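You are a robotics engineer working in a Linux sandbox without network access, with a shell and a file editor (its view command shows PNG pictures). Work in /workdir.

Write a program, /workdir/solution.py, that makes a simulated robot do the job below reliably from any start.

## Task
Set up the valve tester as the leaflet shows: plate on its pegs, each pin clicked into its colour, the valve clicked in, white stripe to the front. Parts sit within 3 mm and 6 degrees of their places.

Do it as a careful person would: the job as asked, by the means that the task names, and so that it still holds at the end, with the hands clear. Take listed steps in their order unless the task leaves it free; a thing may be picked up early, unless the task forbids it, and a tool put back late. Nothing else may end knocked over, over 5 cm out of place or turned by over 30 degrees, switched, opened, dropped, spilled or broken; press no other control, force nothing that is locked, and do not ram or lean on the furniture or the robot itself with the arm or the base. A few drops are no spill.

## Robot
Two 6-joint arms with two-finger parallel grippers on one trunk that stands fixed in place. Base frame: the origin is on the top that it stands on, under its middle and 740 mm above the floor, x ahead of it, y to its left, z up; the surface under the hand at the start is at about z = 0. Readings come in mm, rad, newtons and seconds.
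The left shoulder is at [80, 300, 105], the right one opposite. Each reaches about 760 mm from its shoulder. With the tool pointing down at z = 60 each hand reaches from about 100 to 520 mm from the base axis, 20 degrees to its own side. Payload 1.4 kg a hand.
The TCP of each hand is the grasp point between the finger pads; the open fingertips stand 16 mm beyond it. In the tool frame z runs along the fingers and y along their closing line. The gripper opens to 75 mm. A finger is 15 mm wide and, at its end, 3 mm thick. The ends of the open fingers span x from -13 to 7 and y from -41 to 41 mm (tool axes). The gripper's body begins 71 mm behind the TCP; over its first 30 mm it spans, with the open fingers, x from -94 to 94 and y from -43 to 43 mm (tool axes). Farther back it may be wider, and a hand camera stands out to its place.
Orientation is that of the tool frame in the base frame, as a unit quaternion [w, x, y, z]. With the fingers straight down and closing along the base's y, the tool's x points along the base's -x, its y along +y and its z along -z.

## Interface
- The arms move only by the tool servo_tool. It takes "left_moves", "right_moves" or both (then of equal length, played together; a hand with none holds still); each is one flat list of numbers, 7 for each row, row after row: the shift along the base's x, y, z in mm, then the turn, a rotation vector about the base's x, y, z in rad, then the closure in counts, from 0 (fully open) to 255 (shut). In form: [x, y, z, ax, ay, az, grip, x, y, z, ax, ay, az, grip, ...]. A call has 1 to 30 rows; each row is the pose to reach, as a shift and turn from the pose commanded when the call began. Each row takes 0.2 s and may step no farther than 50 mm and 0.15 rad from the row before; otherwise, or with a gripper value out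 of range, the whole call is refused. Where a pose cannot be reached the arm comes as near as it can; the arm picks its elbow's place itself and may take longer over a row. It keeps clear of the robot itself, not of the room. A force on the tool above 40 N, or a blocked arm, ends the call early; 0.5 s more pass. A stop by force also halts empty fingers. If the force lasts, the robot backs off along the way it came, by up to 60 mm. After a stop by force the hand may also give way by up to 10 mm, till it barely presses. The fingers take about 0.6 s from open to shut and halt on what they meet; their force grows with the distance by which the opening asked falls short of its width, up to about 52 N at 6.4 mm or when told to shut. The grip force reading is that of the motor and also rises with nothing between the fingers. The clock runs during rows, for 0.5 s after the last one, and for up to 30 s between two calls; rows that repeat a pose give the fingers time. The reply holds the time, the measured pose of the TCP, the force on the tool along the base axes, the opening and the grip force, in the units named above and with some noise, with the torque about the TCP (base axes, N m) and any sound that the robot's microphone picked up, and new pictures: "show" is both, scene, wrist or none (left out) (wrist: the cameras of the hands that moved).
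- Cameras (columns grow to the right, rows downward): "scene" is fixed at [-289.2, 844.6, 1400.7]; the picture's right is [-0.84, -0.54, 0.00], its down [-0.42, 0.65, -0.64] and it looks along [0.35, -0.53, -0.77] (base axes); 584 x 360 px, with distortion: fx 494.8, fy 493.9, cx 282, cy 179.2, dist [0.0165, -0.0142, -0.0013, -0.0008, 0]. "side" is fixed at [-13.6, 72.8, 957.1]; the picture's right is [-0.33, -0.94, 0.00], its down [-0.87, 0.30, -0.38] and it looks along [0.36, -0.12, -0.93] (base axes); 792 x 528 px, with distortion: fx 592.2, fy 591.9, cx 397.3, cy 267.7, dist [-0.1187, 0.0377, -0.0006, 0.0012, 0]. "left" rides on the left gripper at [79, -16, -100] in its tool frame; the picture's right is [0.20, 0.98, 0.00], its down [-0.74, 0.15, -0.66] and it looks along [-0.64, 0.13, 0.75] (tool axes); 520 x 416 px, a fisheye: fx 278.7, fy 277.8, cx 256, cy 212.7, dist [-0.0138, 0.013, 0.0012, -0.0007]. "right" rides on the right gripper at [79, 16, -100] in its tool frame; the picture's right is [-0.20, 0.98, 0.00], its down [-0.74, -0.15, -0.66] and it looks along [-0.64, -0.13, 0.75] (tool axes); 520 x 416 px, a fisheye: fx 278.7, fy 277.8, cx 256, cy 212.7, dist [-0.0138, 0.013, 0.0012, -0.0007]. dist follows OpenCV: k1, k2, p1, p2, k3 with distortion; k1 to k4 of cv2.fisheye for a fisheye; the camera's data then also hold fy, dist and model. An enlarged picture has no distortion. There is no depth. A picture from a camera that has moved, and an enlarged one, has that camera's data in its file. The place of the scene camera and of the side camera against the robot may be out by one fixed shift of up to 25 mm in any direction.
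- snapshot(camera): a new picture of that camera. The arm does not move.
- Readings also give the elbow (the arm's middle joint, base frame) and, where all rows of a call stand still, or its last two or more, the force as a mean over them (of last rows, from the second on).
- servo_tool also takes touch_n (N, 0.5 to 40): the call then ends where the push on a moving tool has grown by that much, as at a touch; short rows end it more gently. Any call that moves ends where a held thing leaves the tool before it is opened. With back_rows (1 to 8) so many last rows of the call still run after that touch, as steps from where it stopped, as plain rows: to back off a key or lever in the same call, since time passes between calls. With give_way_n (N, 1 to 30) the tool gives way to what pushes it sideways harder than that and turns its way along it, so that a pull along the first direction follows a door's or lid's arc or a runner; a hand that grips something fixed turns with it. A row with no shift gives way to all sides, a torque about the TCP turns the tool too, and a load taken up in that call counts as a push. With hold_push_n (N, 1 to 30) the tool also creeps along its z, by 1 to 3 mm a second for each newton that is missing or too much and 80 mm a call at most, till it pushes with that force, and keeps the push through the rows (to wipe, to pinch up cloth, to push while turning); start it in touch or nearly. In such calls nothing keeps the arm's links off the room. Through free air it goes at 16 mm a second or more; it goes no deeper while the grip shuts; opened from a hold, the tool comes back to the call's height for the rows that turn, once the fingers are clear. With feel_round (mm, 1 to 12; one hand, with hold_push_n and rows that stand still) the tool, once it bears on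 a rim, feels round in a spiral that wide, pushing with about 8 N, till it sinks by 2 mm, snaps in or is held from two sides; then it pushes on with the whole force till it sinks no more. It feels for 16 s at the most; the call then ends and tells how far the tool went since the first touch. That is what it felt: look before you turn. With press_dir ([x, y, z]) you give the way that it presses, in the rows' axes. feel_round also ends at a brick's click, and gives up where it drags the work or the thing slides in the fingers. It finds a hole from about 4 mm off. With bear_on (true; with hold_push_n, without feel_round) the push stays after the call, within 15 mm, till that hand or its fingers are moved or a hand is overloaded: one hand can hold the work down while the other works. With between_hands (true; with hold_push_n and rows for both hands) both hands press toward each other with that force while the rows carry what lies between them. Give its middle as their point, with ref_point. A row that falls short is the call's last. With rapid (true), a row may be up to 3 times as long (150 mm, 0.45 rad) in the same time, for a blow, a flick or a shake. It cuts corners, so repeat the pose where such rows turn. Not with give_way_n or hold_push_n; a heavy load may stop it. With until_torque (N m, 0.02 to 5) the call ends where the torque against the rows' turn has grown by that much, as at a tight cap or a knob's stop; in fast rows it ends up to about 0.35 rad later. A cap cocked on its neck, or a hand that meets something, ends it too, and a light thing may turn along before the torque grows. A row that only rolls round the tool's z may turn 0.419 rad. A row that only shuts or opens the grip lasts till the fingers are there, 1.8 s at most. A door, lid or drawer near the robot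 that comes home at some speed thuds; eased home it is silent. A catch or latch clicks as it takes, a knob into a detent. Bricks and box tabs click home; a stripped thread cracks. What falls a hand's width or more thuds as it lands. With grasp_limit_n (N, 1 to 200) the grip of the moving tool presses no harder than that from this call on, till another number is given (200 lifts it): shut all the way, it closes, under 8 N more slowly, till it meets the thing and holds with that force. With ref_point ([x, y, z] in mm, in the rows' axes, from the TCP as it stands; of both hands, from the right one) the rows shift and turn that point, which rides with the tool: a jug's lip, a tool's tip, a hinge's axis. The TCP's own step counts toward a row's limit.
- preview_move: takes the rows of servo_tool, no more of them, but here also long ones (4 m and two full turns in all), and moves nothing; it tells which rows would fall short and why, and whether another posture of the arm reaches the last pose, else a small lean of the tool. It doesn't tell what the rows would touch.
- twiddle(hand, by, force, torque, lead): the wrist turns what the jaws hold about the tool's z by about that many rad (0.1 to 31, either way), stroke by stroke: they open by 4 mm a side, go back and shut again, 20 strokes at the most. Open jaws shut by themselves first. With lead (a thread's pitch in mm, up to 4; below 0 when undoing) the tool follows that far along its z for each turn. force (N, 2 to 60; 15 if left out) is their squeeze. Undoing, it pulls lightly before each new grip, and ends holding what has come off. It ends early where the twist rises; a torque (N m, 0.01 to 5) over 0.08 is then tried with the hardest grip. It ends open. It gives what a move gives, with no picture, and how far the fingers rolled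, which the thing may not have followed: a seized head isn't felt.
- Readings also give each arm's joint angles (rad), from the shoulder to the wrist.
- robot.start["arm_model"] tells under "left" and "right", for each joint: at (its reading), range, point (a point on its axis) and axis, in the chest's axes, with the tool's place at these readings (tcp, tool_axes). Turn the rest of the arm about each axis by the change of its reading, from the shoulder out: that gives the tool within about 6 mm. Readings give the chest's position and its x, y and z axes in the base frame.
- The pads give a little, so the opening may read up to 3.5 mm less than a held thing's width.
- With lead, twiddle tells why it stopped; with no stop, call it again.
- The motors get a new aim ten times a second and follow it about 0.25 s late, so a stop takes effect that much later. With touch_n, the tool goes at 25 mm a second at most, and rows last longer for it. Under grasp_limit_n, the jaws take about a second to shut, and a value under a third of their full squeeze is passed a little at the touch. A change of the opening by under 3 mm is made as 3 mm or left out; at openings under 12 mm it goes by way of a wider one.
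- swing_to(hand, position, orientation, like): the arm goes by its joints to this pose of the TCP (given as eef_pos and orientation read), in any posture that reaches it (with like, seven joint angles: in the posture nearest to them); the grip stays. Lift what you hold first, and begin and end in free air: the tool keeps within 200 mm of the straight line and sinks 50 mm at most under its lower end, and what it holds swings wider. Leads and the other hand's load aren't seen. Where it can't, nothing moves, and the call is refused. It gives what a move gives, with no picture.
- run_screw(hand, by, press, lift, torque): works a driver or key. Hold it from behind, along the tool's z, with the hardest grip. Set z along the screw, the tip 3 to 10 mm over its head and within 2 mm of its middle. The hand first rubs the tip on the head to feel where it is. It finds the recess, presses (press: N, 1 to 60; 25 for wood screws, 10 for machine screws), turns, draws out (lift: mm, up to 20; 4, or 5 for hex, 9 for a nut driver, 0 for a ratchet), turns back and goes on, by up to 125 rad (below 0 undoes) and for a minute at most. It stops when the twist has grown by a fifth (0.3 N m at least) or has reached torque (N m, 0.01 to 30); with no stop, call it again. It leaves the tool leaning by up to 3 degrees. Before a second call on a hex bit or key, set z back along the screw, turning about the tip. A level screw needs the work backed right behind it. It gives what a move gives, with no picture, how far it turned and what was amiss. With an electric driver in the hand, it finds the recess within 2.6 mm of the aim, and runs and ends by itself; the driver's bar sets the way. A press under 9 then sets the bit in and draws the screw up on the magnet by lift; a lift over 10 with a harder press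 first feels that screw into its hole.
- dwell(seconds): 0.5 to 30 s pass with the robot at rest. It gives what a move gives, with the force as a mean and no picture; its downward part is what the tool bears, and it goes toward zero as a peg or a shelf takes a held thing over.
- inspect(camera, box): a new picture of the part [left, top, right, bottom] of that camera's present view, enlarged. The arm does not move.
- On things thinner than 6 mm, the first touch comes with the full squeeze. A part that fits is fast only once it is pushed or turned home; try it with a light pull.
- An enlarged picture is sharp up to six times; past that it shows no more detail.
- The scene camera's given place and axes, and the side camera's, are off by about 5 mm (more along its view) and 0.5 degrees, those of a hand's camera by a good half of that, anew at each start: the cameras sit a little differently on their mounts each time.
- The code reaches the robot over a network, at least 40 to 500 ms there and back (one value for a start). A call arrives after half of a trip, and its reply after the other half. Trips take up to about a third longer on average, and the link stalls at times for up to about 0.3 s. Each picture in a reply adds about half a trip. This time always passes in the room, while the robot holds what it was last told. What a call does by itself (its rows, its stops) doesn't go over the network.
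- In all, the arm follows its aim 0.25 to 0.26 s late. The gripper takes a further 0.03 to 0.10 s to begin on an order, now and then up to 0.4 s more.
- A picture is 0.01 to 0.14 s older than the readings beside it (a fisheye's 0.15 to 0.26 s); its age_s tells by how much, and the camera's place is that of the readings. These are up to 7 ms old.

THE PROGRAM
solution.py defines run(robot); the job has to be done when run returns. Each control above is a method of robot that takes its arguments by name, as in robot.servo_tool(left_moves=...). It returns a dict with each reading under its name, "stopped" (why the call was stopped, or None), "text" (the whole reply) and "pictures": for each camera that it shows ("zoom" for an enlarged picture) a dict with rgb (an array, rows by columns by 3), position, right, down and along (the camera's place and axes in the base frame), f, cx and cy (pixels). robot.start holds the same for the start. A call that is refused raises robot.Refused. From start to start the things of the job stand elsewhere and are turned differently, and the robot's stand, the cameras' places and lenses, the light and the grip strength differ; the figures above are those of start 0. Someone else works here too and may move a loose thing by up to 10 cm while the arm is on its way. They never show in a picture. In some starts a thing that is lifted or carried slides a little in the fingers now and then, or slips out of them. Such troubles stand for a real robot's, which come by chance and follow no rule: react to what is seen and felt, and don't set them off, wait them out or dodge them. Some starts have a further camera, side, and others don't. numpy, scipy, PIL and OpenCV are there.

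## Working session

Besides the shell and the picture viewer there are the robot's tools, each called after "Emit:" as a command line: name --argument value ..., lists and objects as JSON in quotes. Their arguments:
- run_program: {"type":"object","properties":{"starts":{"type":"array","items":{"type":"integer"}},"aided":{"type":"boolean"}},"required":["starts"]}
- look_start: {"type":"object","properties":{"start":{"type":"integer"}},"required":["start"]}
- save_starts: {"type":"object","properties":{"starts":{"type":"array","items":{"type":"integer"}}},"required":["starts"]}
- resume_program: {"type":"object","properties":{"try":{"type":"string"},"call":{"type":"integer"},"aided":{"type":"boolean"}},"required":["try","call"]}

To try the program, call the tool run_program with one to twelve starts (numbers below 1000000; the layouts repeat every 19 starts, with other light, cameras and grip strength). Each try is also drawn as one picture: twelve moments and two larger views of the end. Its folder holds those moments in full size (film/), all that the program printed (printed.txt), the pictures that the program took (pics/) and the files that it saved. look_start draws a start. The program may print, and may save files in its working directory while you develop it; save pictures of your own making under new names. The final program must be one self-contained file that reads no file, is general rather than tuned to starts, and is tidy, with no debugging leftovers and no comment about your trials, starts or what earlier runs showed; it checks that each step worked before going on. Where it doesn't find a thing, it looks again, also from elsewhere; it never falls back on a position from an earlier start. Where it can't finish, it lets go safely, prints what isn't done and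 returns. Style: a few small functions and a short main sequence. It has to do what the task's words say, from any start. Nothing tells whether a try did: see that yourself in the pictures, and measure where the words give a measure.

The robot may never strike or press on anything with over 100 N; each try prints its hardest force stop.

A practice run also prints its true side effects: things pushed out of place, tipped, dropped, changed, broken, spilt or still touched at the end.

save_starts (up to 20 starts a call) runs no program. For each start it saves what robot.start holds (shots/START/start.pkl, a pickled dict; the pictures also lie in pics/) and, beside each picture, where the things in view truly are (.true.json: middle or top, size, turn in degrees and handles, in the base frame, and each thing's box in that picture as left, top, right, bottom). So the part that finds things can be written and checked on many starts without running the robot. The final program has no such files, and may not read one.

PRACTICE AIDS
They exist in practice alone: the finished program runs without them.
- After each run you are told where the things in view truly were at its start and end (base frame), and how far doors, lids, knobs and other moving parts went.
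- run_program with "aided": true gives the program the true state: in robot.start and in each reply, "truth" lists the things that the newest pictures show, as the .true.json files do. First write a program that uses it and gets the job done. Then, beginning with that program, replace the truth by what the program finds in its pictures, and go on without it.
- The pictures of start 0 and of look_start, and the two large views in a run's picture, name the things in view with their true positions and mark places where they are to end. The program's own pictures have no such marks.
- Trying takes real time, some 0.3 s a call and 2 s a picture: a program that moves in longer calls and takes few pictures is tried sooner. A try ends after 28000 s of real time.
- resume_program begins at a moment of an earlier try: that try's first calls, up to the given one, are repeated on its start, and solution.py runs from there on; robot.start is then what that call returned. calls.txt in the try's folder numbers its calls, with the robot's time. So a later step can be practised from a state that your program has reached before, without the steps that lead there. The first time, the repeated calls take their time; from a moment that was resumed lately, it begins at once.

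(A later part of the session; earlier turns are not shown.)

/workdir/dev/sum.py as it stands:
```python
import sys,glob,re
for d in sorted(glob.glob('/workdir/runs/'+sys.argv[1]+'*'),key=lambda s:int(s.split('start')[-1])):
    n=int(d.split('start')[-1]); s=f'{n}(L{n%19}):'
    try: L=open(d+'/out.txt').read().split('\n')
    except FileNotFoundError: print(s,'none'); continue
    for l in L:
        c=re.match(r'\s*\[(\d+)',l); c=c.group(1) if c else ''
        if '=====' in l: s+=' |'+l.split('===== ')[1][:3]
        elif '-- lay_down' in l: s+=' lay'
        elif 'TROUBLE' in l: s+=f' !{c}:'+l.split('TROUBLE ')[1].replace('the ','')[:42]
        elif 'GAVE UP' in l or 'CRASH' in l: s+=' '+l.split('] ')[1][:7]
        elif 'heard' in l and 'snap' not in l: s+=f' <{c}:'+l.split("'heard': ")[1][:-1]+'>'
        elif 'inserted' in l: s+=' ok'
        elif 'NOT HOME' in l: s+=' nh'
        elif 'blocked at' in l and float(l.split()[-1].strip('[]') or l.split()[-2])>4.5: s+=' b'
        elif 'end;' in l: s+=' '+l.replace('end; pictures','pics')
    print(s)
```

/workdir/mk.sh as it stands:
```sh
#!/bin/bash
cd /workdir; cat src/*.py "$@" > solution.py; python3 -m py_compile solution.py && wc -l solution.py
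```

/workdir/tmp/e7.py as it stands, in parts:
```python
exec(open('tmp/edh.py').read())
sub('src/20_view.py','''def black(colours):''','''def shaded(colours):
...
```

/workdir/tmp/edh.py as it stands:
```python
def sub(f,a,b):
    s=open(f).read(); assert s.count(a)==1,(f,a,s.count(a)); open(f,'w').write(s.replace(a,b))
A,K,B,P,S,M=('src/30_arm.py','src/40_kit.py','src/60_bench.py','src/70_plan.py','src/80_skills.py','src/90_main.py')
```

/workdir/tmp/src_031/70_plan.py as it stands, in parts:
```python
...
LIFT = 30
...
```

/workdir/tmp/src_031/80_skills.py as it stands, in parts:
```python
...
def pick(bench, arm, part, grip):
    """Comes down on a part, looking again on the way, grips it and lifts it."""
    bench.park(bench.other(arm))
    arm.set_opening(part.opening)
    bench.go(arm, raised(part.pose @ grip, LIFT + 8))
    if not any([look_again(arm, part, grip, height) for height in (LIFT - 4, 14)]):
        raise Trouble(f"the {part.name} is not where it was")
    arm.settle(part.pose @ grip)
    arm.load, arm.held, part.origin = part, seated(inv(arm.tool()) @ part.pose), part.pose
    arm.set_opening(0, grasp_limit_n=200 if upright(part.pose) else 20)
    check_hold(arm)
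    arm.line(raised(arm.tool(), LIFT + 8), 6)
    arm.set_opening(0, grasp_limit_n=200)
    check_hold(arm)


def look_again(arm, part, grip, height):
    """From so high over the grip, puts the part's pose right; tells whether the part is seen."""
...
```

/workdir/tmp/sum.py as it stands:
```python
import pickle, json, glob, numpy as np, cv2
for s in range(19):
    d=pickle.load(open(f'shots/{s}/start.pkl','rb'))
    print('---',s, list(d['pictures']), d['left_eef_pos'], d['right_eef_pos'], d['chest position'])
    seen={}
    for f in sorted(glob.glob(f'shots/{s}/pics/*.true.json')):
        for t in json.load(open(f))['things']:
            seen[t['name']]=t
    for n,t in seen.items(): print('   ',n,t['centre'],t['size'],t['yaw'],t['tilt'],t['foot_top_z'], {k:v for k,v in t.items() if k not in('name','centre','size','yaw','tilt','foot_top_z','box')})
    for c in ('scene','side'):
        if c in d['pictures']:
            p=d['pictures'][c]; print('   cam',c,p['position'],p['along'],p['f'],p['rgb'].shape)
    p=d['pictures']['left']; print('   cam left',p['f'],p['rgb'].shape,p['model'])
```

```bash
cd /workdir && python3 dev/sum.py 032; grep -v "preview ref" runs/032_start227/out.txt | head -90 | cut -c1-220
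```

```text
227(L18): |yel !16:yellow pin is not where it was !34:yellow pin is not where it was nh lay nh ok |gre ok |bla ok |val ok [442 1201s] pics 94 cpu 137
[1 449s] ===== yellow pin
   [2 455s] r n25 [-15.4  43.1 -19.2]  pos [ 320.6 -224.   141.2] F [-0.3  0.4  1.2] w 74.9  
[5 461s]   STUDY yellow pin v1 0.78 [ 341.9 -222.1   16.8] z-axis [98. 19. -0.] hd 11
[5 461s] plan yellow pin 6.2s right tool z [ 76.  -6. -64.] x [-64.   5. -77.] grip [ -9.9   3.  -19.4] rest [ 310.  -336.3   17. ]
[5 461s] -- pick
   [6 481s] r n3 [0. 0. 0.]  pos [ 336.4 -264.   155. ] F [1.  0.1 0. ] w 21.3  
[13 494s]   fit look_again [3] 0.01 moved [ 0.   0.   0.  -0.   0.   0.2]
[16 498s]   fit look_again [4] 0.01 moved [ 0.  -0.1  0.  -0.   0.   0.4]
[16 498s] TROUBLE the yellow pin is not where it was
[16 498s] -- back_off
   [18 502s] l n2 [-3.  -2.3 -1.8]  pos [303.2 302.1 250.6] F [-0.4  0.3  0.8] w 74.6  
   [22 513s] r n3 [0. 0. 0.]  pos [ 345.9 -270.   162.9] F [-0.4  0.7  0.3] w 74.9  
[25 521s]   STUDY yellow pin v5 0.75 [ 341.8 -220.6   16.9] z-axis [98. 20. -0.] hd 11
[25 521s] plan yellow pin 5.8s right tool z [ 76.  -5. -64.] x [-64.   4. -77.] grip [ -9.9   3.  -19.4] rest [ 310.  -336.3   17. ]
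[25 521s] -- pick
   [26 539s] r n3 [0. 0. 0.]  pos [ 319.4 -220.1  130.5] F [ 0.6 -0.7  0. ] w 21.3  
[31 548s]   fit look_again [7] 0.01 moved [ 0.   0.   0.  -0.  -0.  -0.1]
[34 551s]   fit look_again [8] 0.02 moved [-0.   0.  -0.  -0.   0.   0.2]
[34 551s] TROUBLE the yellow pin is not where it was
[34 551s] -- back_off
   [40 565s] r n3 [0. 0. 0.]  pos [ 333.7 -282.3  212.2] F [ 2.  -0.4  1.8] w 74.9  
[43 570s]   STUDY valve v9 0.54 [ 362.9 -251.2   29.2] z-axis [  0.   0. 100.] hd 0
[44 570s]   stripe 11 False 0.0 from -29.0
[46 581s]   stripe 12 True 24.0 from -6.0
[46 581s] plan valve 0.1s right tool z [ 39.  31. -87.] x [-67. -55. -50.] grip [-4.9 -1.3 91.9] rest None
[46 581s] -- pick
   [47 583s] r n3 [0. 0. 0.]  pos [ 295.6 -261.3  170.7] F [2.4 1.6 1.6] w 64.0  
[51 590s]   fit look_again [13] 0.61 moved [-1.3 -0.5 -1.1  0.2 -0.7  0.6]
[53 592s]   fit look_again [14] 0.63 moved [ 0.5 -1.  -0.5 -0.3  0.  -0. ]
   [56 597s] r n3 [0. 0. 0.] {'grasp_limit_n': 200} pos [ 368.4 -255.9  122.5] F [2.  1.1 1.2] w 24.7  
   [58 601s] r n3 [0. 0. 0.] {'grasp_limit_n': 200} pos [ 368.6 -257.7  157.4] F [ 0.8  0.9 -2.6] w 24.7  
[58 601s] -- insert
[62 613s] -- line_up
[67 621s]   fit measure ['l17 0.86 [ 0.4 -0.6 -0.3]', 'r18 0.69 [-0.3  0.2  0.8]'] 0.56 moved [ 1.2  0.2 -1.2  0.1  0.5 -0.3]
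[67 621s]   fit measure better 0.60 moved [ 1.9  0.2 -1.5  0.2  0.8 -0.3]
[67 621s]      off [ 1.1  0.4 23.4  0.3  0.6 -0.5]
[70 625s]   fit measure ['l19 0.74 [ 0.3 -0.6 -0.2]', 'r20 0.52 [-0.4  0.1  0.8]'] 0.63 moved [ 0.6  0.   0.1  0.1 -0.  -0.1]
[70 625s]      off [ 0.1  0.4 19.   0.2  0.4 -0.4]
[78 635s]   fit measure ['l21 0.36 [-0.7  0.3 -2.9]', 'r22 0.23 [-1.3  0.1  0.3]'] 0.59 moved [ 0.5 -0.1 -0.4 -0.1  0.3 -0.1]
[78 635s]   fit measure better 0.59 moved [ 0.5 -0.1 -0.4 -0.1  0.3 -0.2]
[78 635s]      off [-0.2 -0.2  2.1 -0.4  0.1 -0.1]
[78 635s] -- let_go
   [79 639s] r n3 [0. 0. 0.]  pos [353.5 -99.3 195.6] F [ 1.4 -0.2 -2. ] w 61.9  
[83 643s]   fit in_place [23, 24] 0.62 moved [ 0.3 -0.3 -0.1 -0.4  0.5  0. ]
[83 643s] NOT HOME  [ 0.3 -0.3 -0.1 -0.4  0.5  0. ]
   [86 655s] r n3 [0. 0. 0.]  pos [ 334.6 -264.4  126.5] F [1.8 0.9 1.8] w 74.9  
[89 660s]   STUDY yellow pin v25 0.73 [ 342.5 -220.8   16. ] z-axis [98. 18. -0.] hd 10
[99 660s] plan yellow pin 5.3s right tool z [ 25.   5. -97.] x [-95. -17. -26.] grip [-12.    0.  -11.2] rest [ 410.3 -312.6   17. ]
[99 660s] -- pick
   [100 675s] r n3 [0. 0. 0.]  pos [ 314.7 -227.1  118.8] F [-3.3 -0.5 -2.1] w 20.8  
[104 680s]   fit look_again [27] 0.78 moved [-1.  -0.2  0.1  0.  -0.  -1.6]
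[107 683s]   fit look_again [28] 0.71 moved [-0.2 -0.4 -0.  -0.   0.   0.4]
   [110 690s] r n3 [0. 0. 0.] {'grasp_limit_n': 20} pos [ 338.6 -221.3   30.4] F [-2.3 -1.1  1.3] w 2.9  
   [112 693s] r n3 [0. 0. 0.] {'grasp_limit_n': 200} pos [ 339.1 -221.8   58.8] F [ 0.3  0.5 -1.7] w 2.6  
[112 693s] -- lay_down
[118 706s] -- let_go
   [119 707s] r n3 [0. 0. 0.]  pos [ 414.1 -299.7   30.5] F [-0.6  0.   2. ] w 25.5  
   [123 719s] r n3 [0. 0. 0.]  pos [ 403.  -333.2  138.6] F [ 2.8 -0.2  1.6] w 74.6  
[126 726s]   STUDY yellow pin v29 0.73 [ 411.7 -316.    15.6] z-axis [ 28. -96.  -0.] hd -73
[126 726s] plan yellow pin 1.0s right tool z [-12.  40. -91.] x [-26.  87.  42.] grip [-12.    0.   18.6] rest None
[126 726s] -- pick
   [127 734s] r n3 [0. 0. 0.]  pos [ 398.9 -276.4  120.4] F [-2.2 -0.6 -0.5] w 20.5  
[134 745s]   fit look_again [31] 0.89 moved [-0.4  1.3  0.2 -0.  -0.  -0.4]
[136 747s]   fit look_again [32] 0.90 moved [ 0.1  0.8  0.2 -0.  -0.  -0.1]
   [140 754s] r n3 [0. 0. 0.] {'grasp_limit_n': 20} pos [ 419.5 -331.1   23.6] F [-2.6  0.4  0.7] w 11.7  
   [142 757s] r n3 [0. 0. 0.] {'grasp_limit_n': 200} pos [ 416.9 -330.3   48.6] F [ 2.8 -1.2 -0.7] w 11.2  
[142 757s] -- insert
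[146 770s] -- line_up
[151 776s]   fit measure ['l35 0.98 [ 0.1 -0.9  0.1]', 36] 0.77 moved [-0.2 -0.9 -0.9 -1.7  0.9 -0.1]
[151 776s]   fit measure better 0.78 moved [-0.4 -1.4 -1.1 -0.9  0.5 -0.1]
[151 776s]      off [-0.9 -1.9 29.  -1.1  0.4 -0. ]
[154 778s]   fit measure ['l37 0.98 [ 0.6 -0.4 -0.3]', 38] 0.72 moved [-0.  -0.3  0.3  0.1 -0.2 -0. ]
[154 778s]   fit measure better 0.72 moved [-0.1 -0.3  0.3  0.1 -0.3 -0.1]
[154 778s]      off [ 0.4 -1.3 23.3 -0.5 -0.3 -0.1]
[158 783s]   fit measure ['l39 0.97 [ 0.3 -0.7 -0.1]', 40] 0.74 moved [-0.2  0.5 -0.3  0.1  0.1  0.1]
[158 783s]   fit measure better 0.76 moved [-0.2  0.7 -0.5 -0.3  0.2  0. ]
[158 783s]      off [ 0.9  0.5 22.7  0.1  0.2 -0.3]
[173 802s]   fit measure ['l41 0.89 [0.1 0.6 0.1]', 42] 0.59 moved [-0.1 -0.4  0.6 -0.9  0.5 -0. ]
[173 802s]   fit measure better 0.66 moved [ 0.2 -0.1  0.9 -2.   1.3 -0. ]
[173 802s]      off [ 0.3  1.3  6.8 -1.5  0.8  0.4]
[173 802s] -- let_go
   [174 805s] r n3 [0. 0. 0.]  pos [242.5 -93.  134.2] F [1.  0.3 0.5] w 34.1  
[178 809s]   fit in_place [43, 44] 0.86 moved [ 1.4 -0.4  6.4 -0.8  0.9 -0. ]
[178 809s]   fit in_place better 0.89 moved [ 1.4 -0.5  1.4 -1.4  1.2  0. ]
[178 809s] NOT HOME  [ 1.4 -0.5  6.4 -1.4  1.2  0. ]
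   [181 821s] r n3 [0. 0. 0.]  pos [ 243.9 -116.6  188.1] F [-1.9 -1.3 -2.4] w 74.9  
[184 826s]   STUDY yellow pin v45 0.70 [242.6 -88.9 104.2] z-axis [ -0.   0. 100.] hd 59
[198 826s] plan yellow pin 0.8s right tool z [ 22.  36. -91.] x [-46. -78. -42.] grip [-4.2  0.  25. ] rest None
[198 826s] -- pick
   [199 840s] r n3 [0. 0. 0.]  pos [273.2 -97.7 188.6] F [-2.6 -2.1 -2.2] w 20.5  
```

```bash
cd /workdir && grep -v "preview ref" runs/032_start227/out.txt | sed -n '/===== valve/,$p' | cut -c1-220; cat tmp/a1.py; python3 tmp/a1.py runs/032_start227 3 4 21 22 23 24
```

```text
[381 1086s] ===== valve
   [384 1096s] r n3 [0. 0. 0.]  pos [ 298.2 -157.7  275.3] F [ 0.2  0.4 -1.3] w 74.9  
[387 1099s]   STUDY valve v81 0.62 [ 356.  -106.9   95.7] z-axis [  1.   1. 100.] hd -1
[388 1099s]   stripe 83 False -1.0 from 59.0
[390 1115s]   stripe 84 True 0.0 from 49.0
[390 1115s] plan valve 0.1s right tool z [ 48.  13. -87.] x [-84. -23. -49.] grip [-4.9 -1.3 91.9] rest None
[390 1115s] -- pick
   [391 1118s] r n3 [0. 0. 0.]  pos [ 334.9 -165.9  252.9] F [ 3.  -0.1  2.5] w 64.0  
[398 1129s]   fit look_again [85] 0.63 moved [-0.9  2.5 -0.2  0.1 -0.1 -0.6]
[402 1135s]   fit look_again [86] 0.67 moved [ 0.1 -0.5 -0.5 -0.2  0.2 -0.3]
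   [407 1143s] r n3 [0. 0. 0.] {'grasp_limit_n': 200} pos [358.1 -99.9 193. ] F [-0.5 -0.5  0.3] w 25.0  
   [409 1147s] r n3 [0. 0. 0.] {'grasp_limit_n': 200} pos [ 357.7 -100.7  226.5] F [-2.8 -2.6 -3. ] w 25.0  
[409 1147s] -- insert
[413 1156s] -- line_up
[417 1162s]   fit measure ['l89 0.86 [-0.   0.3  0.1]', 'r90 0.70 [-0.4  0.3  0.6]'] 0.64 moved [ 0.2 -0.5 -0.1  0.2  0.1 -0.3]
[417 1162s]   fit measure better 0.64 moved [ 0.3 -0.6 -0.1  0.4  0.1 -0.2]
[417 1162s]      off [-1.  -1.5 27.8  0.2  0.1 -0.3]
[421 1167s]   fit measure ['l91 0.68 [-0.1  0.6 -0. ]', 'r92 0.49 [-0.9  0.8  0.6]'] 0.63 moved [ 0.2  0.1 -0.2  0.  -0.1  0.1]
[421 1167s]      off [-0.1 -1.1 18.3  0.2 -0.1  0. ]
   [434 1184s] r n5 [-14.1  -7.9  -8.3]  pos [351.6 -97.4 181.4] F [ 2.2  0.  24.5] w 24.7  {'heard': 'snap'}
[435 1187s] -- let_go
   [436 1188s] r n3 [0. 0. 0.]  pos [357.9 -98.1 195.4] F [2.6 1.7 1.8] w 61.9  
[440 1192s]   fit in_place [93, 94] 0.60 moved [ 0.2 -0.2 -1.3 -0.   0.5 -0.3]
[440 1192s] inserted snap [ 0.2 -0.2 -1.3 -0.   0.5 -0.3]
[440 1192s] -- back_off
[442 1201s] end; pictures 94 cpu 137
exec(open('dev/tools.py').read())
d=sys.argv[1]
ims=[]
for n in map(int,sys.argv[2:]):
    v=view(d,n); im=v.rgb.astype(np.uint8)[...,::-1].copy(); im=cv2.resize(im,(420,420)); cv2.putText(im,str(n),(5,20),0,.7,(0,255,255),2); ims.append(im); print(n,v.side,place(v.camera))
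while len(ims)%4: ims.append(0*ims[0])
cv2.imwrite('tmp/m.png',np.vstack([np.hstack(ims[i:i+4]) for i in range(0,len(ims),4)]))
3 right [ 197.63 -197.11   58.05]
4 right [ 198.67 -196.36   45.26]
21 left [276.23 184.95 221.04]
22 right [ 229.86 -119.48  235.17]
23 left [276.22 184.85 220.74]
24 right [ 221.82 -123.71  280.11]
```

View /workdir/tmp/m.png

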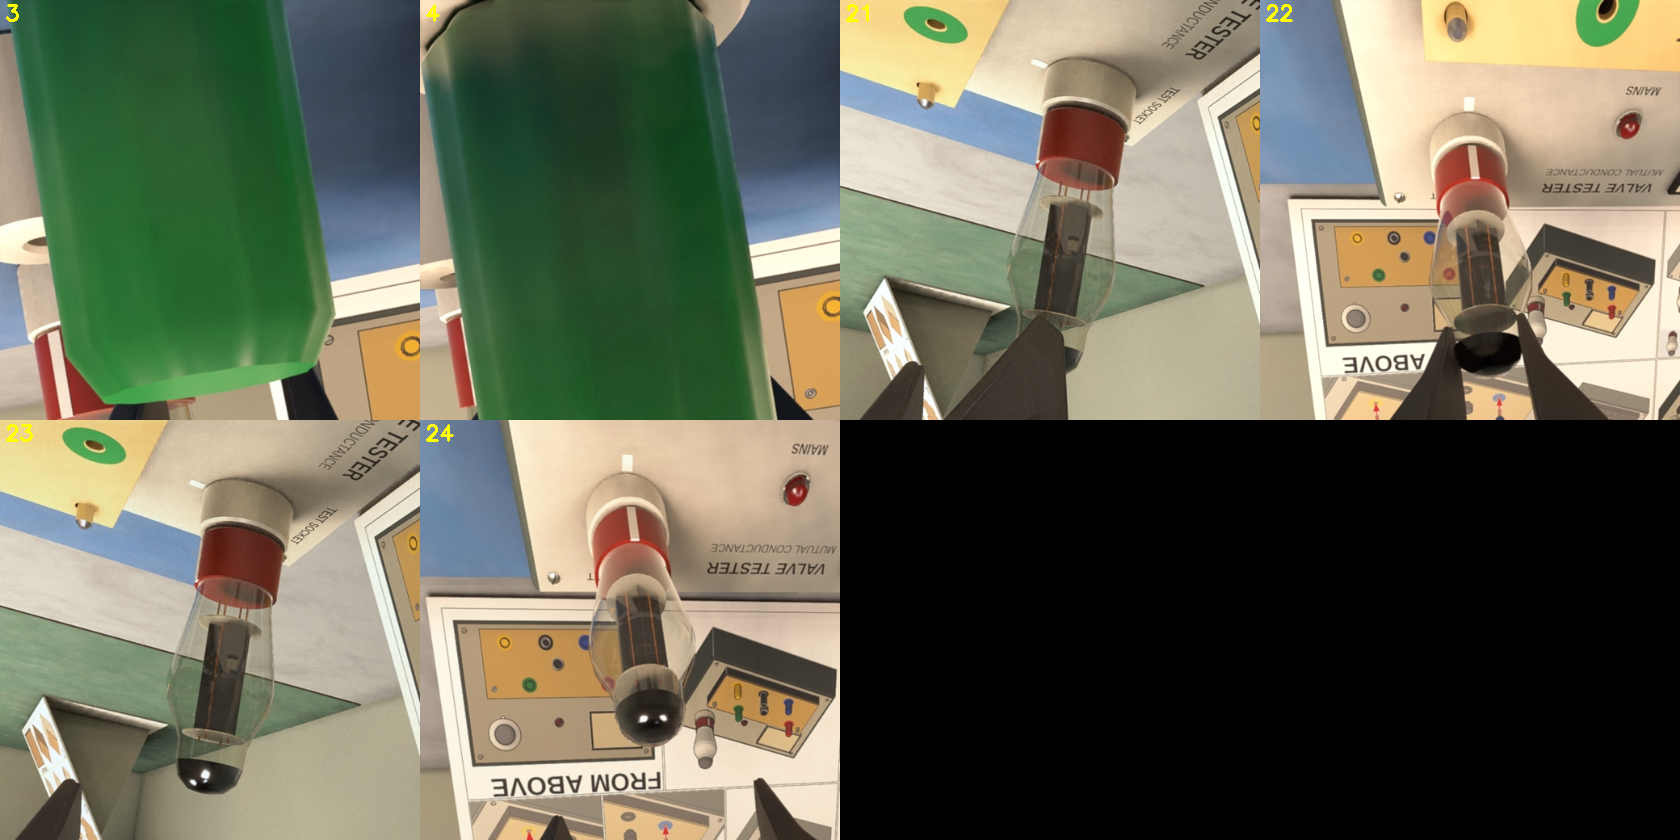

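```bash
cd /workdir && python3 - <<'E'
exec(open('tmp/edh.py').read())
sub(S,'''    if not any([look_again(arm, part, grip, height) for height in (LIFT - 4, 14)]):
''','''    seen = [look_again(arm, part, grip, height) for height in (LIFT - 4, 14)]
    if not any(seen) and bench.setbacks < 3:      # later on, it is rather hidden from this side than gone
''')
E
./mk.sh dev/harness.py
```

```text
1499 solution.py
```

Emit:
run_program --starts '[234,235,236,237,238,239,240,241,242,243,244,245]'

```text
start 234: the program ran to its end; ended at 1096 s after 552 calls; force stops 0; side effects: none; picture: runs/033_start234/film.png
truly, at the start (base frame, mm): punched test plate middle [357.0, 287.0, 21.0], turned -86.0 degrees; red pin middle [292.0, -205.0, 34.0], turned -90.0 degrees; blue pin middle [339.0, -251.0, 17.0], turned 6.0 degrees; black pin middle [292.0, -255.0, 34.0], turned -90.0 degrees; green pin middle [292.0, -155.0, 34.0], turned -90.0 degrees; yellow pin middle [342.0, -180.0, 34.0], turned -90.0 degrees; red based valve middle [422.0, -200.0, 67.0], turned -65.0 degrees; card valve tester middle [362.0, 25.0, 58.0], turned -90.0 degrees; blue job board middle [357.0, 25.0, 16.0], turned -90.0 degrees; valve tester leaflet middle [623.0, 28.0, 133.0], turned -91.0 degrees
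truly, at the end (base frame, mm): punched test plate middle [324.0, 25.0, 105.0], turned -90.0 degrees; red pin middle [350.0, 90.0, 101.0], turned -74.0 degrees; blue pin middle [298.0, 64.0, 101.0], turned -125.0 degrees; black pin middle [298.0, 12.0, 101.0], turned -74.0 degrees; green pin middle [350.0, -14.0, 101.0], turned -74.0 degrees; yellow pin middle [298.0, -40.0, 101.0], turned -74.0 degrees; red based valve middle [412.0, -53.0, 135.0], turned -90.0 degrees; card valve tester middle [362.0, 25.0, 58.0], turned -90.0 degrees; blue job board middle [357.0, 25.0, 16.0], turned -90.0 degrees; valve tester leaflet middle [623.0, 28.0, 133.0], turned -91.0 degrees

start 235: the program ran to its end; ended at 950 s after 607 calls; force stops 0; side effects: none; picture: runs/033_start235/film.png
truly, at the start (base frame, mm): punched test plate middle [307.0, 287.0, 21.0], turned -86.0 degrees; red pin middle [242.0, -205.0, 34.0], turned -90.0 degrees; blue pin middle [292.0, -230.0, 34.0], turned -90.0 degrees; black pin middle [242.0, -255.0, 34.0], turned -90.0 degrees; green pin middle [242.0, -155.0, 34.0], turned -90.0 degrees; yellow pin middle [278.0, -187.0, 17.0], turned -35.0 degrees; red based valve middle [372.0, -200.0, 67.0], turned -65.0 degrees; card valve tester middle [312.0, 25.0, 58.0], turned -90.0 degrees; valve tester leaflet middle [575.0, 49.0, 133.0], turned -89.0 degrees; blue job board middle [307.0, 25.0, 16.0], turned -90.0 degrees
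truly, at the end (base frame, mm): punched test plate middle [274.0, 26.0, 105.0], turned -90.0 degrees; blue pin middle [248.0, 64.0, 101.0], turned -43.0 degrees; black pin middle [248.0, 12.0, 101.0], turned -120.0 degrees; green pin middle [300.0, -14.0, 101.0], turned -73.0 degrees; yellow pin middle [248.0, -40.0, 101.0], turned -139.0 degrees; red based valve middle [362.0, -53.0, 135.0], turned -90.0 degrees; card valve tester middle [312.0, 25.0, 58.0], turned -90.0 degrees; blue job board middle [307.0, 25.0, 16.0], turned -90.0 degrees; valve tester leaflet middle [575.0, 49.0, 133.0], turned -89.0 degrees

start 236: the program ran to its end; ended at 707 s after 463 calls; force stops 0; side effects: none; picture: runs/033_start236/film.png
truly, at the start (base frame, mm): punched test plate middle [357.0, 237.0, 21.0], turned -86.0 degrees; red pin middle [292.0, -255.0, 34.0], turned -90.0 degrees; blue pin middle [342.0, -280.0, 34.0], turned -90.0 degrees; black pin middle [292.0, -305.0, 34.0], turned -90.0 degrees; green pin middle [292.0, -205.0, 34.0], turned -90.0 degrees; yellow pin middle [342.0, -230.0, 34.0], turned -90.0 degrees; red based valve middle [422.0, -250.0, 67.0], turned -65.0 degrees; card valve tester middle [362.0, -25.0, 58.0], turned -90.0 degrees; blue job board middle [357.0, -25.0, 16.0], turned -90.0 degrees; valve tester leaflet middle [610.0, -25.0, 133.0], turned -90.0 degrees
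truly, at the end (base frame, mm): punched test plate middle [324.0, -25.0, 105.0], turned -90.0 degrees; red pin middle [350.0, 40.0, 101.0], turned -91.0 degrees; blue pin middle [298.0, 14.0, 101.0], turned -77.0 degrees; black pin middle [298.0, -38.0, 101.0], turned -91.0 degrees; green pin middle [350.0, -64.0, 101.0], turned -91.0 degrees; yellow pin middle [298.0, -90.0, 101.0], turned -91.0 degrees; red based valve middle [412.0, -103.0, 135.0], turned -90.0 degrees; card valve tester middle [362.0, -25.0, 58.0], turned -90.0 degrees; blue job board middle [357.0, -25.0, 16.0], turned -90.0 degrees; valve tester leaflet middle [610.0, -25.0, 133.0], turned -90.0 degrees

start 237: the program ran to its end; ended at 900 s after 569 calls; force stops 1, the hardest at 40 N; side effects: none; picture: runs/033_start237/film.png
truly, at the start (base frame, mm): punched test plate middle [307.0, 187.0, 21.0], turned -86.0 degrees; red pin middle [242.0, -305.0, 34.0], turned -90.0 degrees; blue pin middle [292.0, -330.0, 34.0], turned -90.0 degrees; black pin middle [242.0, -355.0, 34.0], turned -90.0 degrees; green pin middle [257.0, -241.0, 17.0], turned 69.0 degrees; yellow pin middle [292.0, -280.0, 34.0], turned -90.0 degrees; red based valve middle [372.0, -300.0, 67.0], turned -65.0 degrees; card valve tester middle [312.0, -75.0, 58.0], turned -90.0 degrees; blue job board middle [307.0, -75.0, 16.0], turned -90.0 degrees; valve tester leaflet middle [560.0, -75.0, 133.0], turned -90.0 degrees
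truly, at the end (base frame, mm): punched test plate middle [274.0, -75.0, 105.0], turned -90.0 degrees; red pin middle [300.0, -10.0, 101.0], turned -89.0 degrees; blue pin middle [248.0, -36.0, 101.0], turned -90.0 degrees; black pin middle [248.0, -88.0, 101.0], turned -89.0 degrees; green pin middle [300.0, -114.0, 101.0], turned 110.0 degrees; yellow pin middle [248.0, -140.0, 101.0], turned -134.0 degrees; red based valve middle [362.0, -153.0, 135.0], turned -90.0 degrees; card valve tester middle [312.0, -75.0, 58.0], turned -90.0 degrees; blue job board middle [307.0, -75.0, 16.0], turned -90.0 degrees; valve tester leaflet middle [560.0, -75.0, 133.0], turned -90.0 degrees
Setback: the right arm stopped: stopped in row 4 (right hand): the force on the tool passed its limit at 40 N (the readings are from after the stop); the commanded pose is now the measured one.

start 238: the program ran to its end; ended at 1234 s after 640 calls; force stops 0; side effects: none; picture: runs/033_start238/film.png
truly, at the start (base frame, mm): punched test plate middle [307.0, 237.0, 21.0], turned -86.0 degrees; red pin middle [257.0, -243.0, 17.0], turned 128.0 degrees; blue pin middle [276.0, -284.0, 17.0], turned -32.0 degrees; black pin middle [242.0, -305.0, 34.0], turned -90.0 degrees; green pin middle [242.0, -205.0, 34.0], turned -90.0 degrees; yellow pin middle [292.0, -230.0, 34.0], turned -90.0 degrees; red based valve middle [372.0, -250.0, 67.0], turned -65.0 degrees; card valve tester middle [312.0, -25.0, 58.0], turned -90.0 degrees; blue job board middle [307.0, -25.0, 16.0], turned -90.0 degrees; valve tester leaflet middle [563.0, -28.0, 133.0], turned -91.0 degrees
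truly, at the end (base frame, mm): punched test plate middle [274.0, -25.0, 105.0], turned -90.0 degrees; red pin middle [300.0, 40.0, 101.0], turned -168.0 degrees; blue pin middle [248.0, 14.0, 101.0], turned -125.0 degrees; black pin middle [248.0, -38.0, 101.0], turned -121.0 degrees; green pin middle [300.0, -64.0, 101.0], turned -90.0 degrees; yellow pin middle [248.0, -90.0, 101.0], turned -74.0 degrees; red based valve middle [362.0, -103.0, 135.0], turned -90.0 degrees; card valve tester middle [312.0, -25.0, 58.0], turned -90.0 degrees; blue job board middle [307.0, -25.0, 16.0], turned -90.0 degrees; valve tester leaflet middle [563.0, -28.0, 133.0], turned -91.0 degrees

start 239: the program ran to its end; ended at 1140 s after 620 calls; force stops 0; side effects: none; picture: runs/033_start239/film.png
truly, at the start (base frame, mm): punched test plate middle [357.0, 187.0, 21.0], turned -86.0 degrees; red pin middle [292.0, -305.0, 34.0], turned -90.0 degrees; blue pin middle [342.0, -330.0, 34.0], turned -90.0 degrees; black pin middle [299.0, -336.0, 17.0], turned 33.0 degrees; green pin middle [302.0, -266.0, 17.0], turned -9.0 degrees; yellow pin middle [342.0, -280.0, 34.0], turned -90.0 degrees; red based valve middle [422.0, -303.0, 67.0], turned -59.0 degrees; card valve tester middle [362.0, -75.0, 58.0], turned -90.0 degrees; blue job board middle [357.0, -75.0, 16.0], turned -90.0 degrees; valve tester leaflet middle [614.0, -49.0, 133.0], turned -90.0 degrees
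truly, at the end (base frame, mm): punched test plate middle [325.0, -75.0, 105.0], turned -90.0 degrees; red pin middle [350.0, -10.0, 101.0], turned -90.0 degrees; blue pin middle [298.0, -36.0, 101.0], turned -90.0 degrees; black pin middle [298.0, -88.0, 101.0], turned 167.0 degrees; green pin middle [350.0, -114.0, 101.0], turned 169.0 degrees; yellow pin middle [298.0, -140.0, 101.0], turned -90.0 degrees; red based valve middle [412.0, -153.0, 135.0], turned -90.0 degrees; card valve tester middle [362.0, -75.0, 58.0], turned -90.0 degrees; blue job board middle [357.0, -75.0, 16.0], turned -90.0 degrees; valve tester leaflet middle [614.0, -49.0, 133.0], turned -90.0 degrees

start 240: the program ran to its end; ended at 992 s after 646 calls; force stops 0; side effects: none; picture: runs/033_start240/film.png
truly, at the start (base frame, mm): punched test plate middle [307.0, 287.0, 21.0], turned -86.0 degrees; red pin middle [242.0, -205.0, 34.0], turned -90.0 degrees; blue pin middle [276.0, -245.0, 17.0], turned 36.0 degrees; black pin middle [227.0, -264.0, 17.0], turned -102.0 degrees; green pin middle [242.0, -155.0, 34.0], turned -90.0 degrees; yellow pin middle [292.0, -180.0, 34.0], turned -90.0 degrees; red based valve middle [372.0, -200.0, 67.0], turned -65.0 degrees; card valve tester middle [312.0, 25.0, 58.0], turned -90.0 degrees; valve tester leaflet middle [564.0, 50.0, 133.0], turned -91.0 degrees; blue job board middle [307.0, 25.0, 16.0], turned -90.0 degrees
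truly, at the end (base frame, mm): punched test plate middle [274.0, 25.0, 105.0], turned -90.0 degrees; red pin middle [300.0, 90.0, 101.0], turned -46.0 degrees; blue pin middle [248.0, 64.0, 101.0], turned -179.0 degrees; black pin middle [248.0, 12.0, 101.0], turned -90.0 degrees; green pin middle [300.0, -14.0, 101.0], turned -76.0 degrees; yellow pin middle [248.0, -40.0, 101.0], turned -76.0 degrees; red based valve middle [362.0, -53.0, 135.0], turned -91.0 degrees; card valve tester middle [312.0, 25.0, 58.0], turned -90.0 degrees; blue job board middle [307.0, 25.0, 16.0], turned -90.0 degrees; valve tester leaflet middle [564.0, 50.0, 133.0], turned -91.0 degrees

start 241: the program ran to its end; ended at 870 s after 586 calls; force stops 0; side effects: none; picture: runs/033_start241/film.png
truly, at the start (base frame, mm): punched test plate middle [357.0, 287.0, 21.0], turned -86.0 degrees; red pin middle [292.0, -205.0, 34.0], turned -90.0 degrees; blue pin middle [342.0, -230.0, 34.0], turned -90.0 degrees; black pin middle [282.0, -265.0, 17.0], turned -97.0 degrees; green pin middle [292.0, -155.0, 34.0], turned -90.0 degrees; yellow pin middle [342.0, -180.0, 34.0], turned -90.0 degrees; red based valve middle [422.0, -200.0, 67.0], turned -65.0 degrees; card valve tester middle [362.0, 25.0, 58.0], turned -90.0 degrees; blue job board middle [357.0, 25.0, 16.0], turned -90.0 degrees; valve tester leaflet middle [625.0, 53.0, 133.0], turned -91.0 degrees
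truly, at the end (base frame, mm): punched test plate middle [324.0, 26.0, 105.0], turned -90.0 degrees; red pin middle [350.0, 90.0, 101.0], turned -74.0 degrees; blue pin middle [298.0, 64.0, 101.0], turned -44.0 degrees; black pin middle [298.0, 12.0, 101.0], turned -161.0 degrees; green pin middle [350.0, -14.0, 101.0], turned -74.0 degrees; yellow pin middle [298.0, -40.0, 101.0], turned -89.0 degrees; red based valve middle [412.0, -53.0, 135.0], turned -90.0 degrees; card valve tester middle [362.0, 25.0, 58.0], turned -90.0 degrees; blue job board middle [357.0, 25.0, 16.0], turned -90.0 degrees; valve tester leaflet middle [625.0, 53.0, 133.0], turned -91.0 degrees

start 242: the program ran to its end; ended at 1146 s after 666 calls; force stops 0; side effects: none; picture: runs/033_start242/film.png
truly, at the start (base frame, mm): punched test plate middle [294.0, 288.0, 21.0], turned -168.0 degrees; red pin middle [242.0, -205.0, 34.0], turned -90.0 degrees; blue pin middle [292.0, -230.0, 34.0], turned -90.0 degrees; black pin middle [259.0, -258.0, 17.0], turned 6.0 degrees; green pin middle [264.0, -140.0, 17.0], turned 21.0 degrees; yellow pin middle [292.0, -180.0, 34.0], turned -90.0 degrees; red based valve middle [372.0, -200.0, 67.0], turned -65.0 degrees; card valve tester middle [312.0, 25.0, 58.0], turned -90.0 degrees; blue job board middle [307.0, 25.0, 16.0], turned -90.0 degrees; valve tester leaflet middle [563.0, 0.0, 133.0], turned -89.0 degrees
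truly, at the end (base frame, mm): punched test plate middle [274.0, 26.0, 105.0], turned -90.0 degrees; red pin middle [300.0, 90.0, 101.0], turned -92.0 degrees; blue pin middle [248.0, 64.0, 101.0], turned -91.0 degrees; black pin middle [248.0, 12.0, 101.0], turned -130.0 degrees; green pin middle [300.0, -14.0, 101.0], turned -147.0 degrees; yellow pin middle [248.0, -40.0, 101.0], turned -61.0 degrees; red based valve middle [362.0, -53.0, 135.0], turned -90.0 degrees; card valve tester middle [312.0, 25.0, 58.0], turned -90.0 degrees; blue job board middle [307.0, 25.0, 16.0], turned -90.0 degrees; valve tester leaflet middle [563.0, 0.0, 133.0], turned -89.0 degrees

start 243: the program ran to its end; ended at 854 s after 547 calls; force stops 0; side effects: none; picture: runs/033_start243/film.png
truly, at the start (base frame, mm): punched test plate middle [364.0, 248.0, 21.0], turned 104.0 degrees; red pin middle [292.0, -255.0, 34.0], turned -90.0 degrees; blue pin middle [342.0, -280.0, 34.0], turned -90.0 degrees; black pin middle [292.0, -305.0, 34.0], turned -90.0 degrees; green pin middle [292.0, -205.0, 34.0], turned -90.0 degrees; yellow pin middle [341.0, -215.0, 17.0], turned 146.0 degrees; red based valve middle [422.0, -250.0, 67.0], turned -65.0 degrees; card valve tester middle [362.0, -25.0, 58.0], turned -90.0 degrees; blue job board middle [357.0, -25.0, 16.0], turned -90.0 degrees; valve tester leaflet middle [619.0, -9.0, 133.0], turned -92.0 degrees
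truly, at the end (base frame, mm): punched test plate middle [324.0, -25.0, 105.0], turned -90.0 degrees; red pin middle [350.0, 40.0, 101.0], turned -92.0 degrees; blue pin middle [298.0, 14.0, 101.0], turned -76.0 degrees; black pin middle [298.0, -38.0, 101.0], turned -91.0 degrees; green pin middle [350.0, -64.0, 101.0], turned -92.0 degrees; yellow pin middle [298.0, -90.0, 101.0], turned 149.0 degrees; red based valve middle [412.0, -103.0, 135.0], turned -89.0 degrees; card valve tester middle [362.0, -25.0, 58.0], turned -90.0 degrees; blue job board middle [357.0, -25.0, 16.0], turned -90.0 degrees; valve tester leaflet middle [619.0, -9.0, 133.0], turned -92.0 degrees

start 244: the program ran to its end; ended at 921 s after 572 calls; force stops 0; side effects: none; picture: runs/033_start244/film.png
truly, at the start (base frame, mm): punched test plate middle [357.0, 237.0, 21.0], turned -86.0 degrees; red pin middle [292.0, -255.0, 34.0], turned -90.0 degrees; blue pin middle [342.0, -280.0, 34.0], turned -90.0 degrees; black pin middle [310.0, -288.0, 17.0], turned 37.0 degrees; green pin middle [292.0, -205.0, 34.0], turned -90.0 degrees; yellow pin middle [354.0, -240.0, 17.0], turned 124.0 degrees; red based valve middle [422.0, -250.0, 67.0], turned -65.0 degrees; card valve tester middle [362.0, -25.0, 58.0], turned -90.0 degrees; blue job board middle [357.0, -25.0, 16.0], turned -90.0 degrees; valve tester leaflet middle [625.0, -35.0, 133.0], turned -90.0 degrees
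truly, at the end (base frame, mm): punched test plate middle [324.0, -25.0, 105.0], turned -90.0 degrees; red pin middle [350.0, 40.0, 101.0], turned -91.0 degrees; blue pin middle [298.0, 14.0, 101.0], turned -75.0 degrees; black pin middle [298.0, -38.0, 101.0], turned 79.0 degrees; green pin middle [350.0, -64.0, 101.0], turned -91.0 degrees; yellow pin middle [298.0, -90.0, 101.0], turned 169.0 degrees; red based valve middle [412.0, -103.0, 135.0], turned -90.0 degrees; card valve tester middle [362.0, -25.0, 58.0], turned -90.0 degrees; blue job board middle [357.0, -25.0, 16.0], turned -90.0 degrees; valve tester leaflet middle [625.0, -35.0, 133.0], turned -90.0 degrees

start 245: the program ran to its end; ended at 1102 s after 666 calls; force stops 0; side effects: none; picture: runs/033_start245/film.png
truly, at the start (base frame, mm): punched test plate middle [357.0, 337.0, 21.0], turned -86.0 degrees; red pin middle [292.0, -155.0, 34.0], turned -90.0 degrees; blue pin middle [324.0, -168.0, 17.0], turned 20.0 degrees; black pin middle [292.0, -205.0, 34.0], turned -90.0 degrees; green pin middle [276.0, -120.0, 17.0], turned 10.0 degrees; yellow pin middle [342.0, -130.0, 34.0], turned -90.0 degrees; red based valve middle [422.0, -150.0, 67.0], turned -65.0 degrees; card valve tester middle [362.0, 75.0, 58.0], turned -90.0 degrees; blue job board middle [357.0, 75.0, 16.0], turned -90.0 degrees; valve tester leaflet middle [623.0, 90.0, 133.0], turned -91.0 degrees
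truly, at the end (base frame, mm): punched test plate middle [324.0, 75.0, 105.0], turned -90.0 degrees; red pin middle [350.0, 140.0, 101.0], turned -46.0 degrees; blue pin middle [298.0, 114.0, 101.0], turned -173.0 degrees; black pin middle [298.0, 62.0, 101.0], turned -61.0 degrees; green pin middle [350.0, 36.0, 101.0], turned 146.0 degrees; yellow pin middle [298.0, 10.0, 101.0], turned -75.0 degrees; red based valve middle [412.0, -3.0, 135.0], turned -90.0 degrees; card valve tester middle [362.0, 75.0, 58.0], turned -90.0 degrees; blue job board middle [357.0, 75.0, 16.0], turned -90.0 degrees; valve tester leaflet middle [623.0, 90.0, 133.0], turned -91.0 degrees
```

```bash
cd /workdir; python3 dev/sum.py 033; grep -v "preview ref" runs/033_start237/out.txt | grep -B22 -A14 "force on the tool" | head -70 | cut -c1-230
```

```text
234(L6): |pla ok |blu lay nh ok |red b ok |yel ok |gre ok |bla ok |val ok [552 1096s] pics 138 cpu 207
235(L7): |pla ok |blu ok |red ok |yel lay b nh ok |gre ok |bla ok |val ok [607 950s] pics 130 cpu 187
236(L8): |pla ok |blu ok |red ok |yel ok |gre ok |bla ok |val ok [463 707s] pics 110 cpu 156
237(L9): |pla ok |blu ok |red ok |yel !286:right arm stopped: stopped in row 4 (right <287:'pop'> ok |gre lay nh ok |bla ok |val ok [569 900s] pics 127 cpu 198
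238(L10): |pla ok |blu lay nh ok |red lay nh ok |yel ok |gre ok |bla ok |val ok [640 1234s] pics 141 cpu 227
239(L11): |pla ok |blu ok |red ok |yel ok |gre lay nh ok |bla lay b nh ok |val ok [620 1140s] pics 146 cpu 217
240(L12): |pla ok |blu b nh ok |red b ok |yel ok |gre ok |bla lay nh ok |val ok [646 992s] pics 141 cpu 198
241(L13): |pla ok |blu ok |red ok |yel ok |gre ok |bla lay b nh ok |val ok [586 870s] pics 132 cpu 181
242(L14): |pla ok |blu ok |red ok |yel ok |gre lay nh ok |bla lay nh ok |val ok [666 1146s] pics 143 cpu 210
243(L15): |pla ok |blu ok |red ok |yel lay nh ok |gre ok |bla ok |val ok [547 854s] pics 128 cpu 195
244(L16): |pla ok |blu ok |red ok |yel lay nh ok |gre ok |bla nh ok |val ok [572 921s] pics 138 cpu 200
245(L17): |pla ok |blu lay nh ok |red b ok |yel ok |gre lay nh ok |bla ok |val ok [666 1102s] pics 154 cpu 229
[226 379s]   fit in_place [51, 52] 0.78 moved [ 0.2 -0.8 -0.3  0.4  0.1  0. ]
[226 379s]   fit in_place better 0.82 moved [ 0.5 -0.5 -4.8  1.3 -0.7 -0. ]
[226 379s] inserted snap [ 0.5 -0.5  0.2  1.3 -0.7 -0. ]
[226 379s] ===== yellow pin
   [229 390s] r n3 [0. 0. 0.]  pos [ 273.1 -275.   149.9] F [2.5 1.3 2.1] w 74.5  
[232 396s]   STUDY yellow pin v53 0.75 [ 288.1 -277.5   29.9] z-axis [ -0.   0. 100.] hd -0
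[232 396s]   seen black pin v53 0.49 [ 237.4 -253.    30.3] z-axis [ -0.   0. 100.] hd 0
[248 396s] plan yellow pin 0.7s right tool z [ 30.  30. -91.] x [-64. -64. -42.] grip [-3. -3. 25.] rest None
[248 396s] -- pick
   [249 405s] r n3 [0. 0. 0.]  pos [ 281.6 -308.1  141.7] F [2.7 0.2 2.3] w 20.6  
[253 409s]   fit look_again [55] 0.77 moved [-1.4  1.3  0.1  0.   0.   0. ]
[256 412s]   fit look_again [56] 0.74 moved [-0.5  0.1  0.3 -0.  -0.   0. ]
   [259 416s] r n3 [0. 0. 0.] {'grasp_limit_n': 200} pos [ 289.7 -282.1   55.6] F [-0.4 -0.7  2.7] w 10.9  
   [261 420s] r n3 [0. 0. 0.] {'grasp_limit_n': 200} pos [ 288.5 -281.9   84.9] F [ 0.1 -0.5 -2.9] w 10.9  
[261 420s] -- insert
[266 430s] -- line_up
[271 435s]   fit measure ['l59 0.97 [-0.2  0.6  0.2]', 'r60 0.98 [ 0.7  0.  -0. ]'] 0.65 moved [ 0.2 -0.3  0.4 -0.1 -0.2 -0. ]
[271 435s]   fit measure better 0.69 moved [ 0.4 -0.5  0.3 -0.5  0.1 -0. ]
[271 435s]      off [ 0.  -0.6 30.3 -0.4  0.1 -0.1]
[275 438s]   fit measure ['l61 0.95 [ 0.2 -0.5 -0.3]', 'r62 0.90 [ 0.3  0.4 -0.6]'] 0.68 moved [ 0.1  0.  -0.1  0.  -0.1 -0. ]
[275 438s]   fit measure better 0.68 moved [ 0.   0.1 -0.1 -0.2 -0.2  0. ]
[275 438s]      off [-0.1 -0.2 20.9 -0.1 -0.1 -0. ]
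   [286 451s] r n5 [-11.1  -9.7  -7.8]  pos [ 246.1 -138.7  124.1] F [ 0.3 -0.5  1.3] w 10.9 stopped in row 4 (right hand): the force on the tool passed its limit at 40 N (the readings are from after the stop); the commanded pose 
[286 451s] TROUBLE the right arm stopped: stopped in row 4 (right hand): the force on the tool passed its limit at 40 N (the readings are from after the stop); the commanded pose is now the measured one
[286 451s] -- back_off
   [287 453s] r n7 [ 0.1  0.  30. ]  pos [ 244.3 -140.8  146.8] F [-0.4  0.1 -2.7] w 10.9  {'heard': 'pop'}
[290 462s] -- insert
[294 474s] -- line_up
[298 478s]   fit measure ['l65 0.82 [ 0.3 -0.5 -0.8]', 'r66 0.81 [-0.8  0.2  0.9]'] 0.69 moved [0.5 0.4 0.1 0.3 0.  0. ]
[298 478s]   fit measure better 0.69 moved [0.7 0.3 0.1 0.5 0.3 0. ]
[298 478s]      off [ 0.5  0.9 31.5  0.4  0.6 -0.2]
[302 482s]   fit measure ['l67 0.86 [-0.8 -0.6 -0.3]', 'r68 0.90 [-0.6 -0.2  0.6]'] 0.70 moved [ 0.1 -0.  -0.4  0.1 -0.8  0. ]
[302 482s]      off [ 0.6 -0.  21.2 -0.1 -0.7  0.1]
   [311 492s] r n5 [-9.4 -7.  -8.2]  pos [ 242.5 -136.4  122.2] F [ 1.3  2.2 12.8] w 10.9  {'heard': 'snap'}
[312 494s] -- let_go
   [313 496s] r n3 [0. 0. 0.]  pos [ 245.2 -135.1  126.8] F [ 1.4  0.6 -0.4] w 33.8  
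[317 499s]   fit in_place [69, 70] 0.81 moved [ 0.7 -0.6 -0.4 -0.3  0.2  0. ]
[317 499s] inserted snap [ 0.7 -0.6 -0.4 -0.3  0.2  0. ]
```

View /workdir/runs/033_start235/film.png

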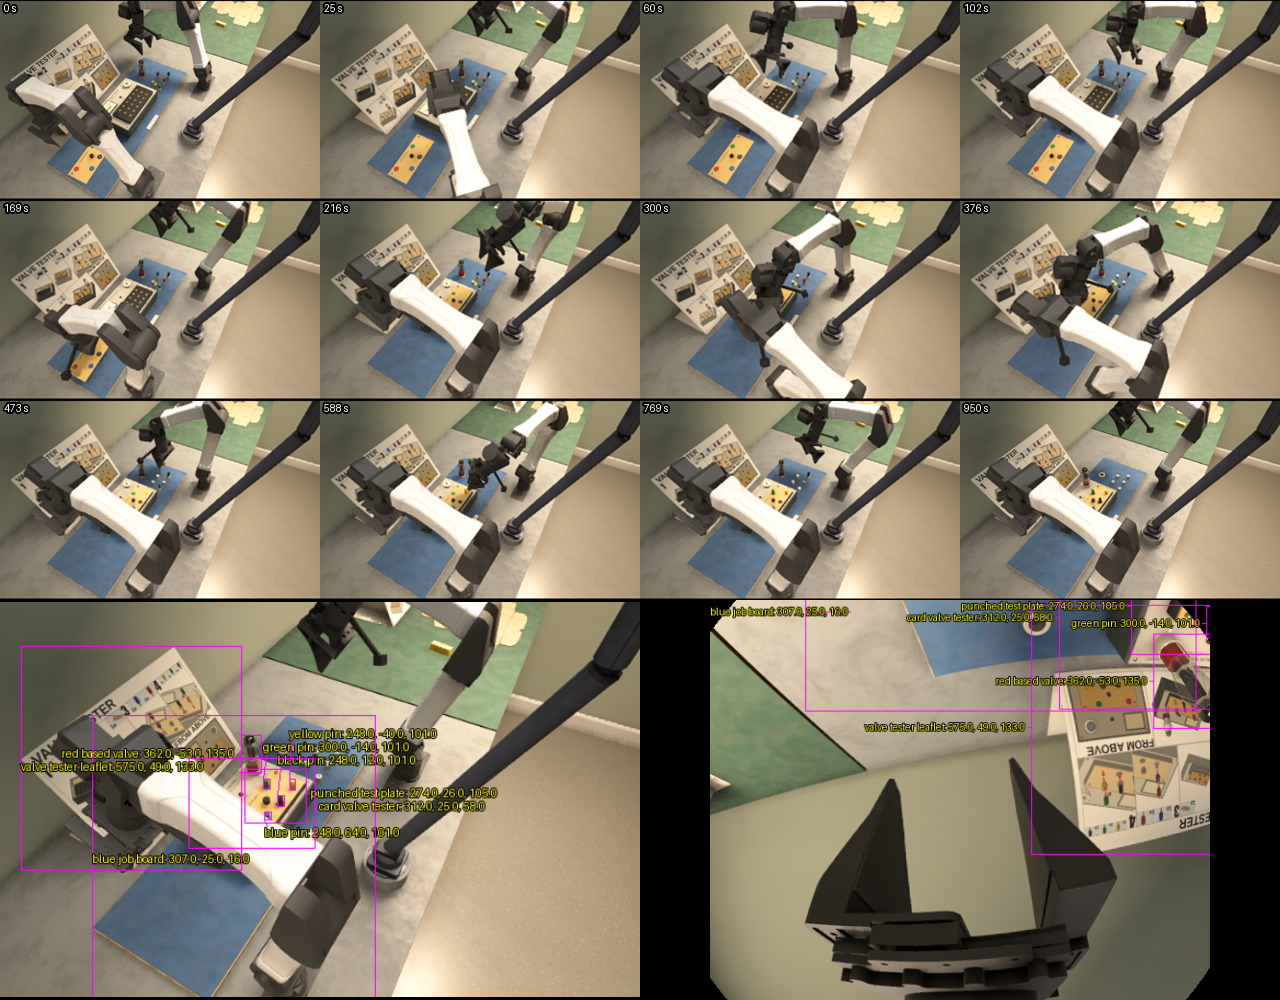

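```bash
cd /workdir && grep -l CRASH runs/0[2-9]*/out.txt; ./mk.sh; awk 'length>120{c++} END{print c}' solution.py; awk 'length>120{print FILENAME":"FNR": "length}' src/*.py | tr '\n' ' '; python3 - <<'E'
import ast,re,collections
s=open('solution.py').read(); t=ast.parse(s)
names=collections.Counter(re.findall(r'[A-Za-z_]\w*',s))
for n in ast.walk(t):
    if isinstance(n,(ast.FunctionDef,ast.ClassDef)) and names[n.name]<2: print('unused',n.name)
    if isinstance(n,ast.Name) and isinstance(n.ctx,ast.Store) and names[n.id]<2: print('unused var',n.id,n.lineno)
    if isinstance(n,ast.alias) and names[n.asname or n.name]<2: print('unused import',n.name)
top={n.name for n in t.body if isinstance(n,ast.FunctionDef)}
for f in ast.walk(t):
    if isinstance(f,ast.FunctionDef):
        loc={n.id for n in ast.walk(f) if isinstance(n,ast.Name) and isinstance(n.ctx,ast.Store)}|{a.arg for a in f.args.args}
        if loc&top: print('shadow',f.name,loc&top)
        if f.end_lineno-f.lineno>20: print('long',f.name,f.end_lineno-f.lineno+1)
E
```

```text
1388 solution.py
8
src/22_fit.py:47: 125 src/30_arm.py:16: 131 src/60_bench.py:113: 124 src/60_bench.py:118: 122 src/70_plan.py:24: 124 src/80_skills.py:65: 126 src/80_skills.py:118: 124 src/90_main.py:37: 126 shadow outline {'run'}
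long fit 23
shadow jack_spots {'brass'}
shadow match_jacks {'best'}
shadow find_jacks {'best'}
long find_tester 22
long watch 22
```

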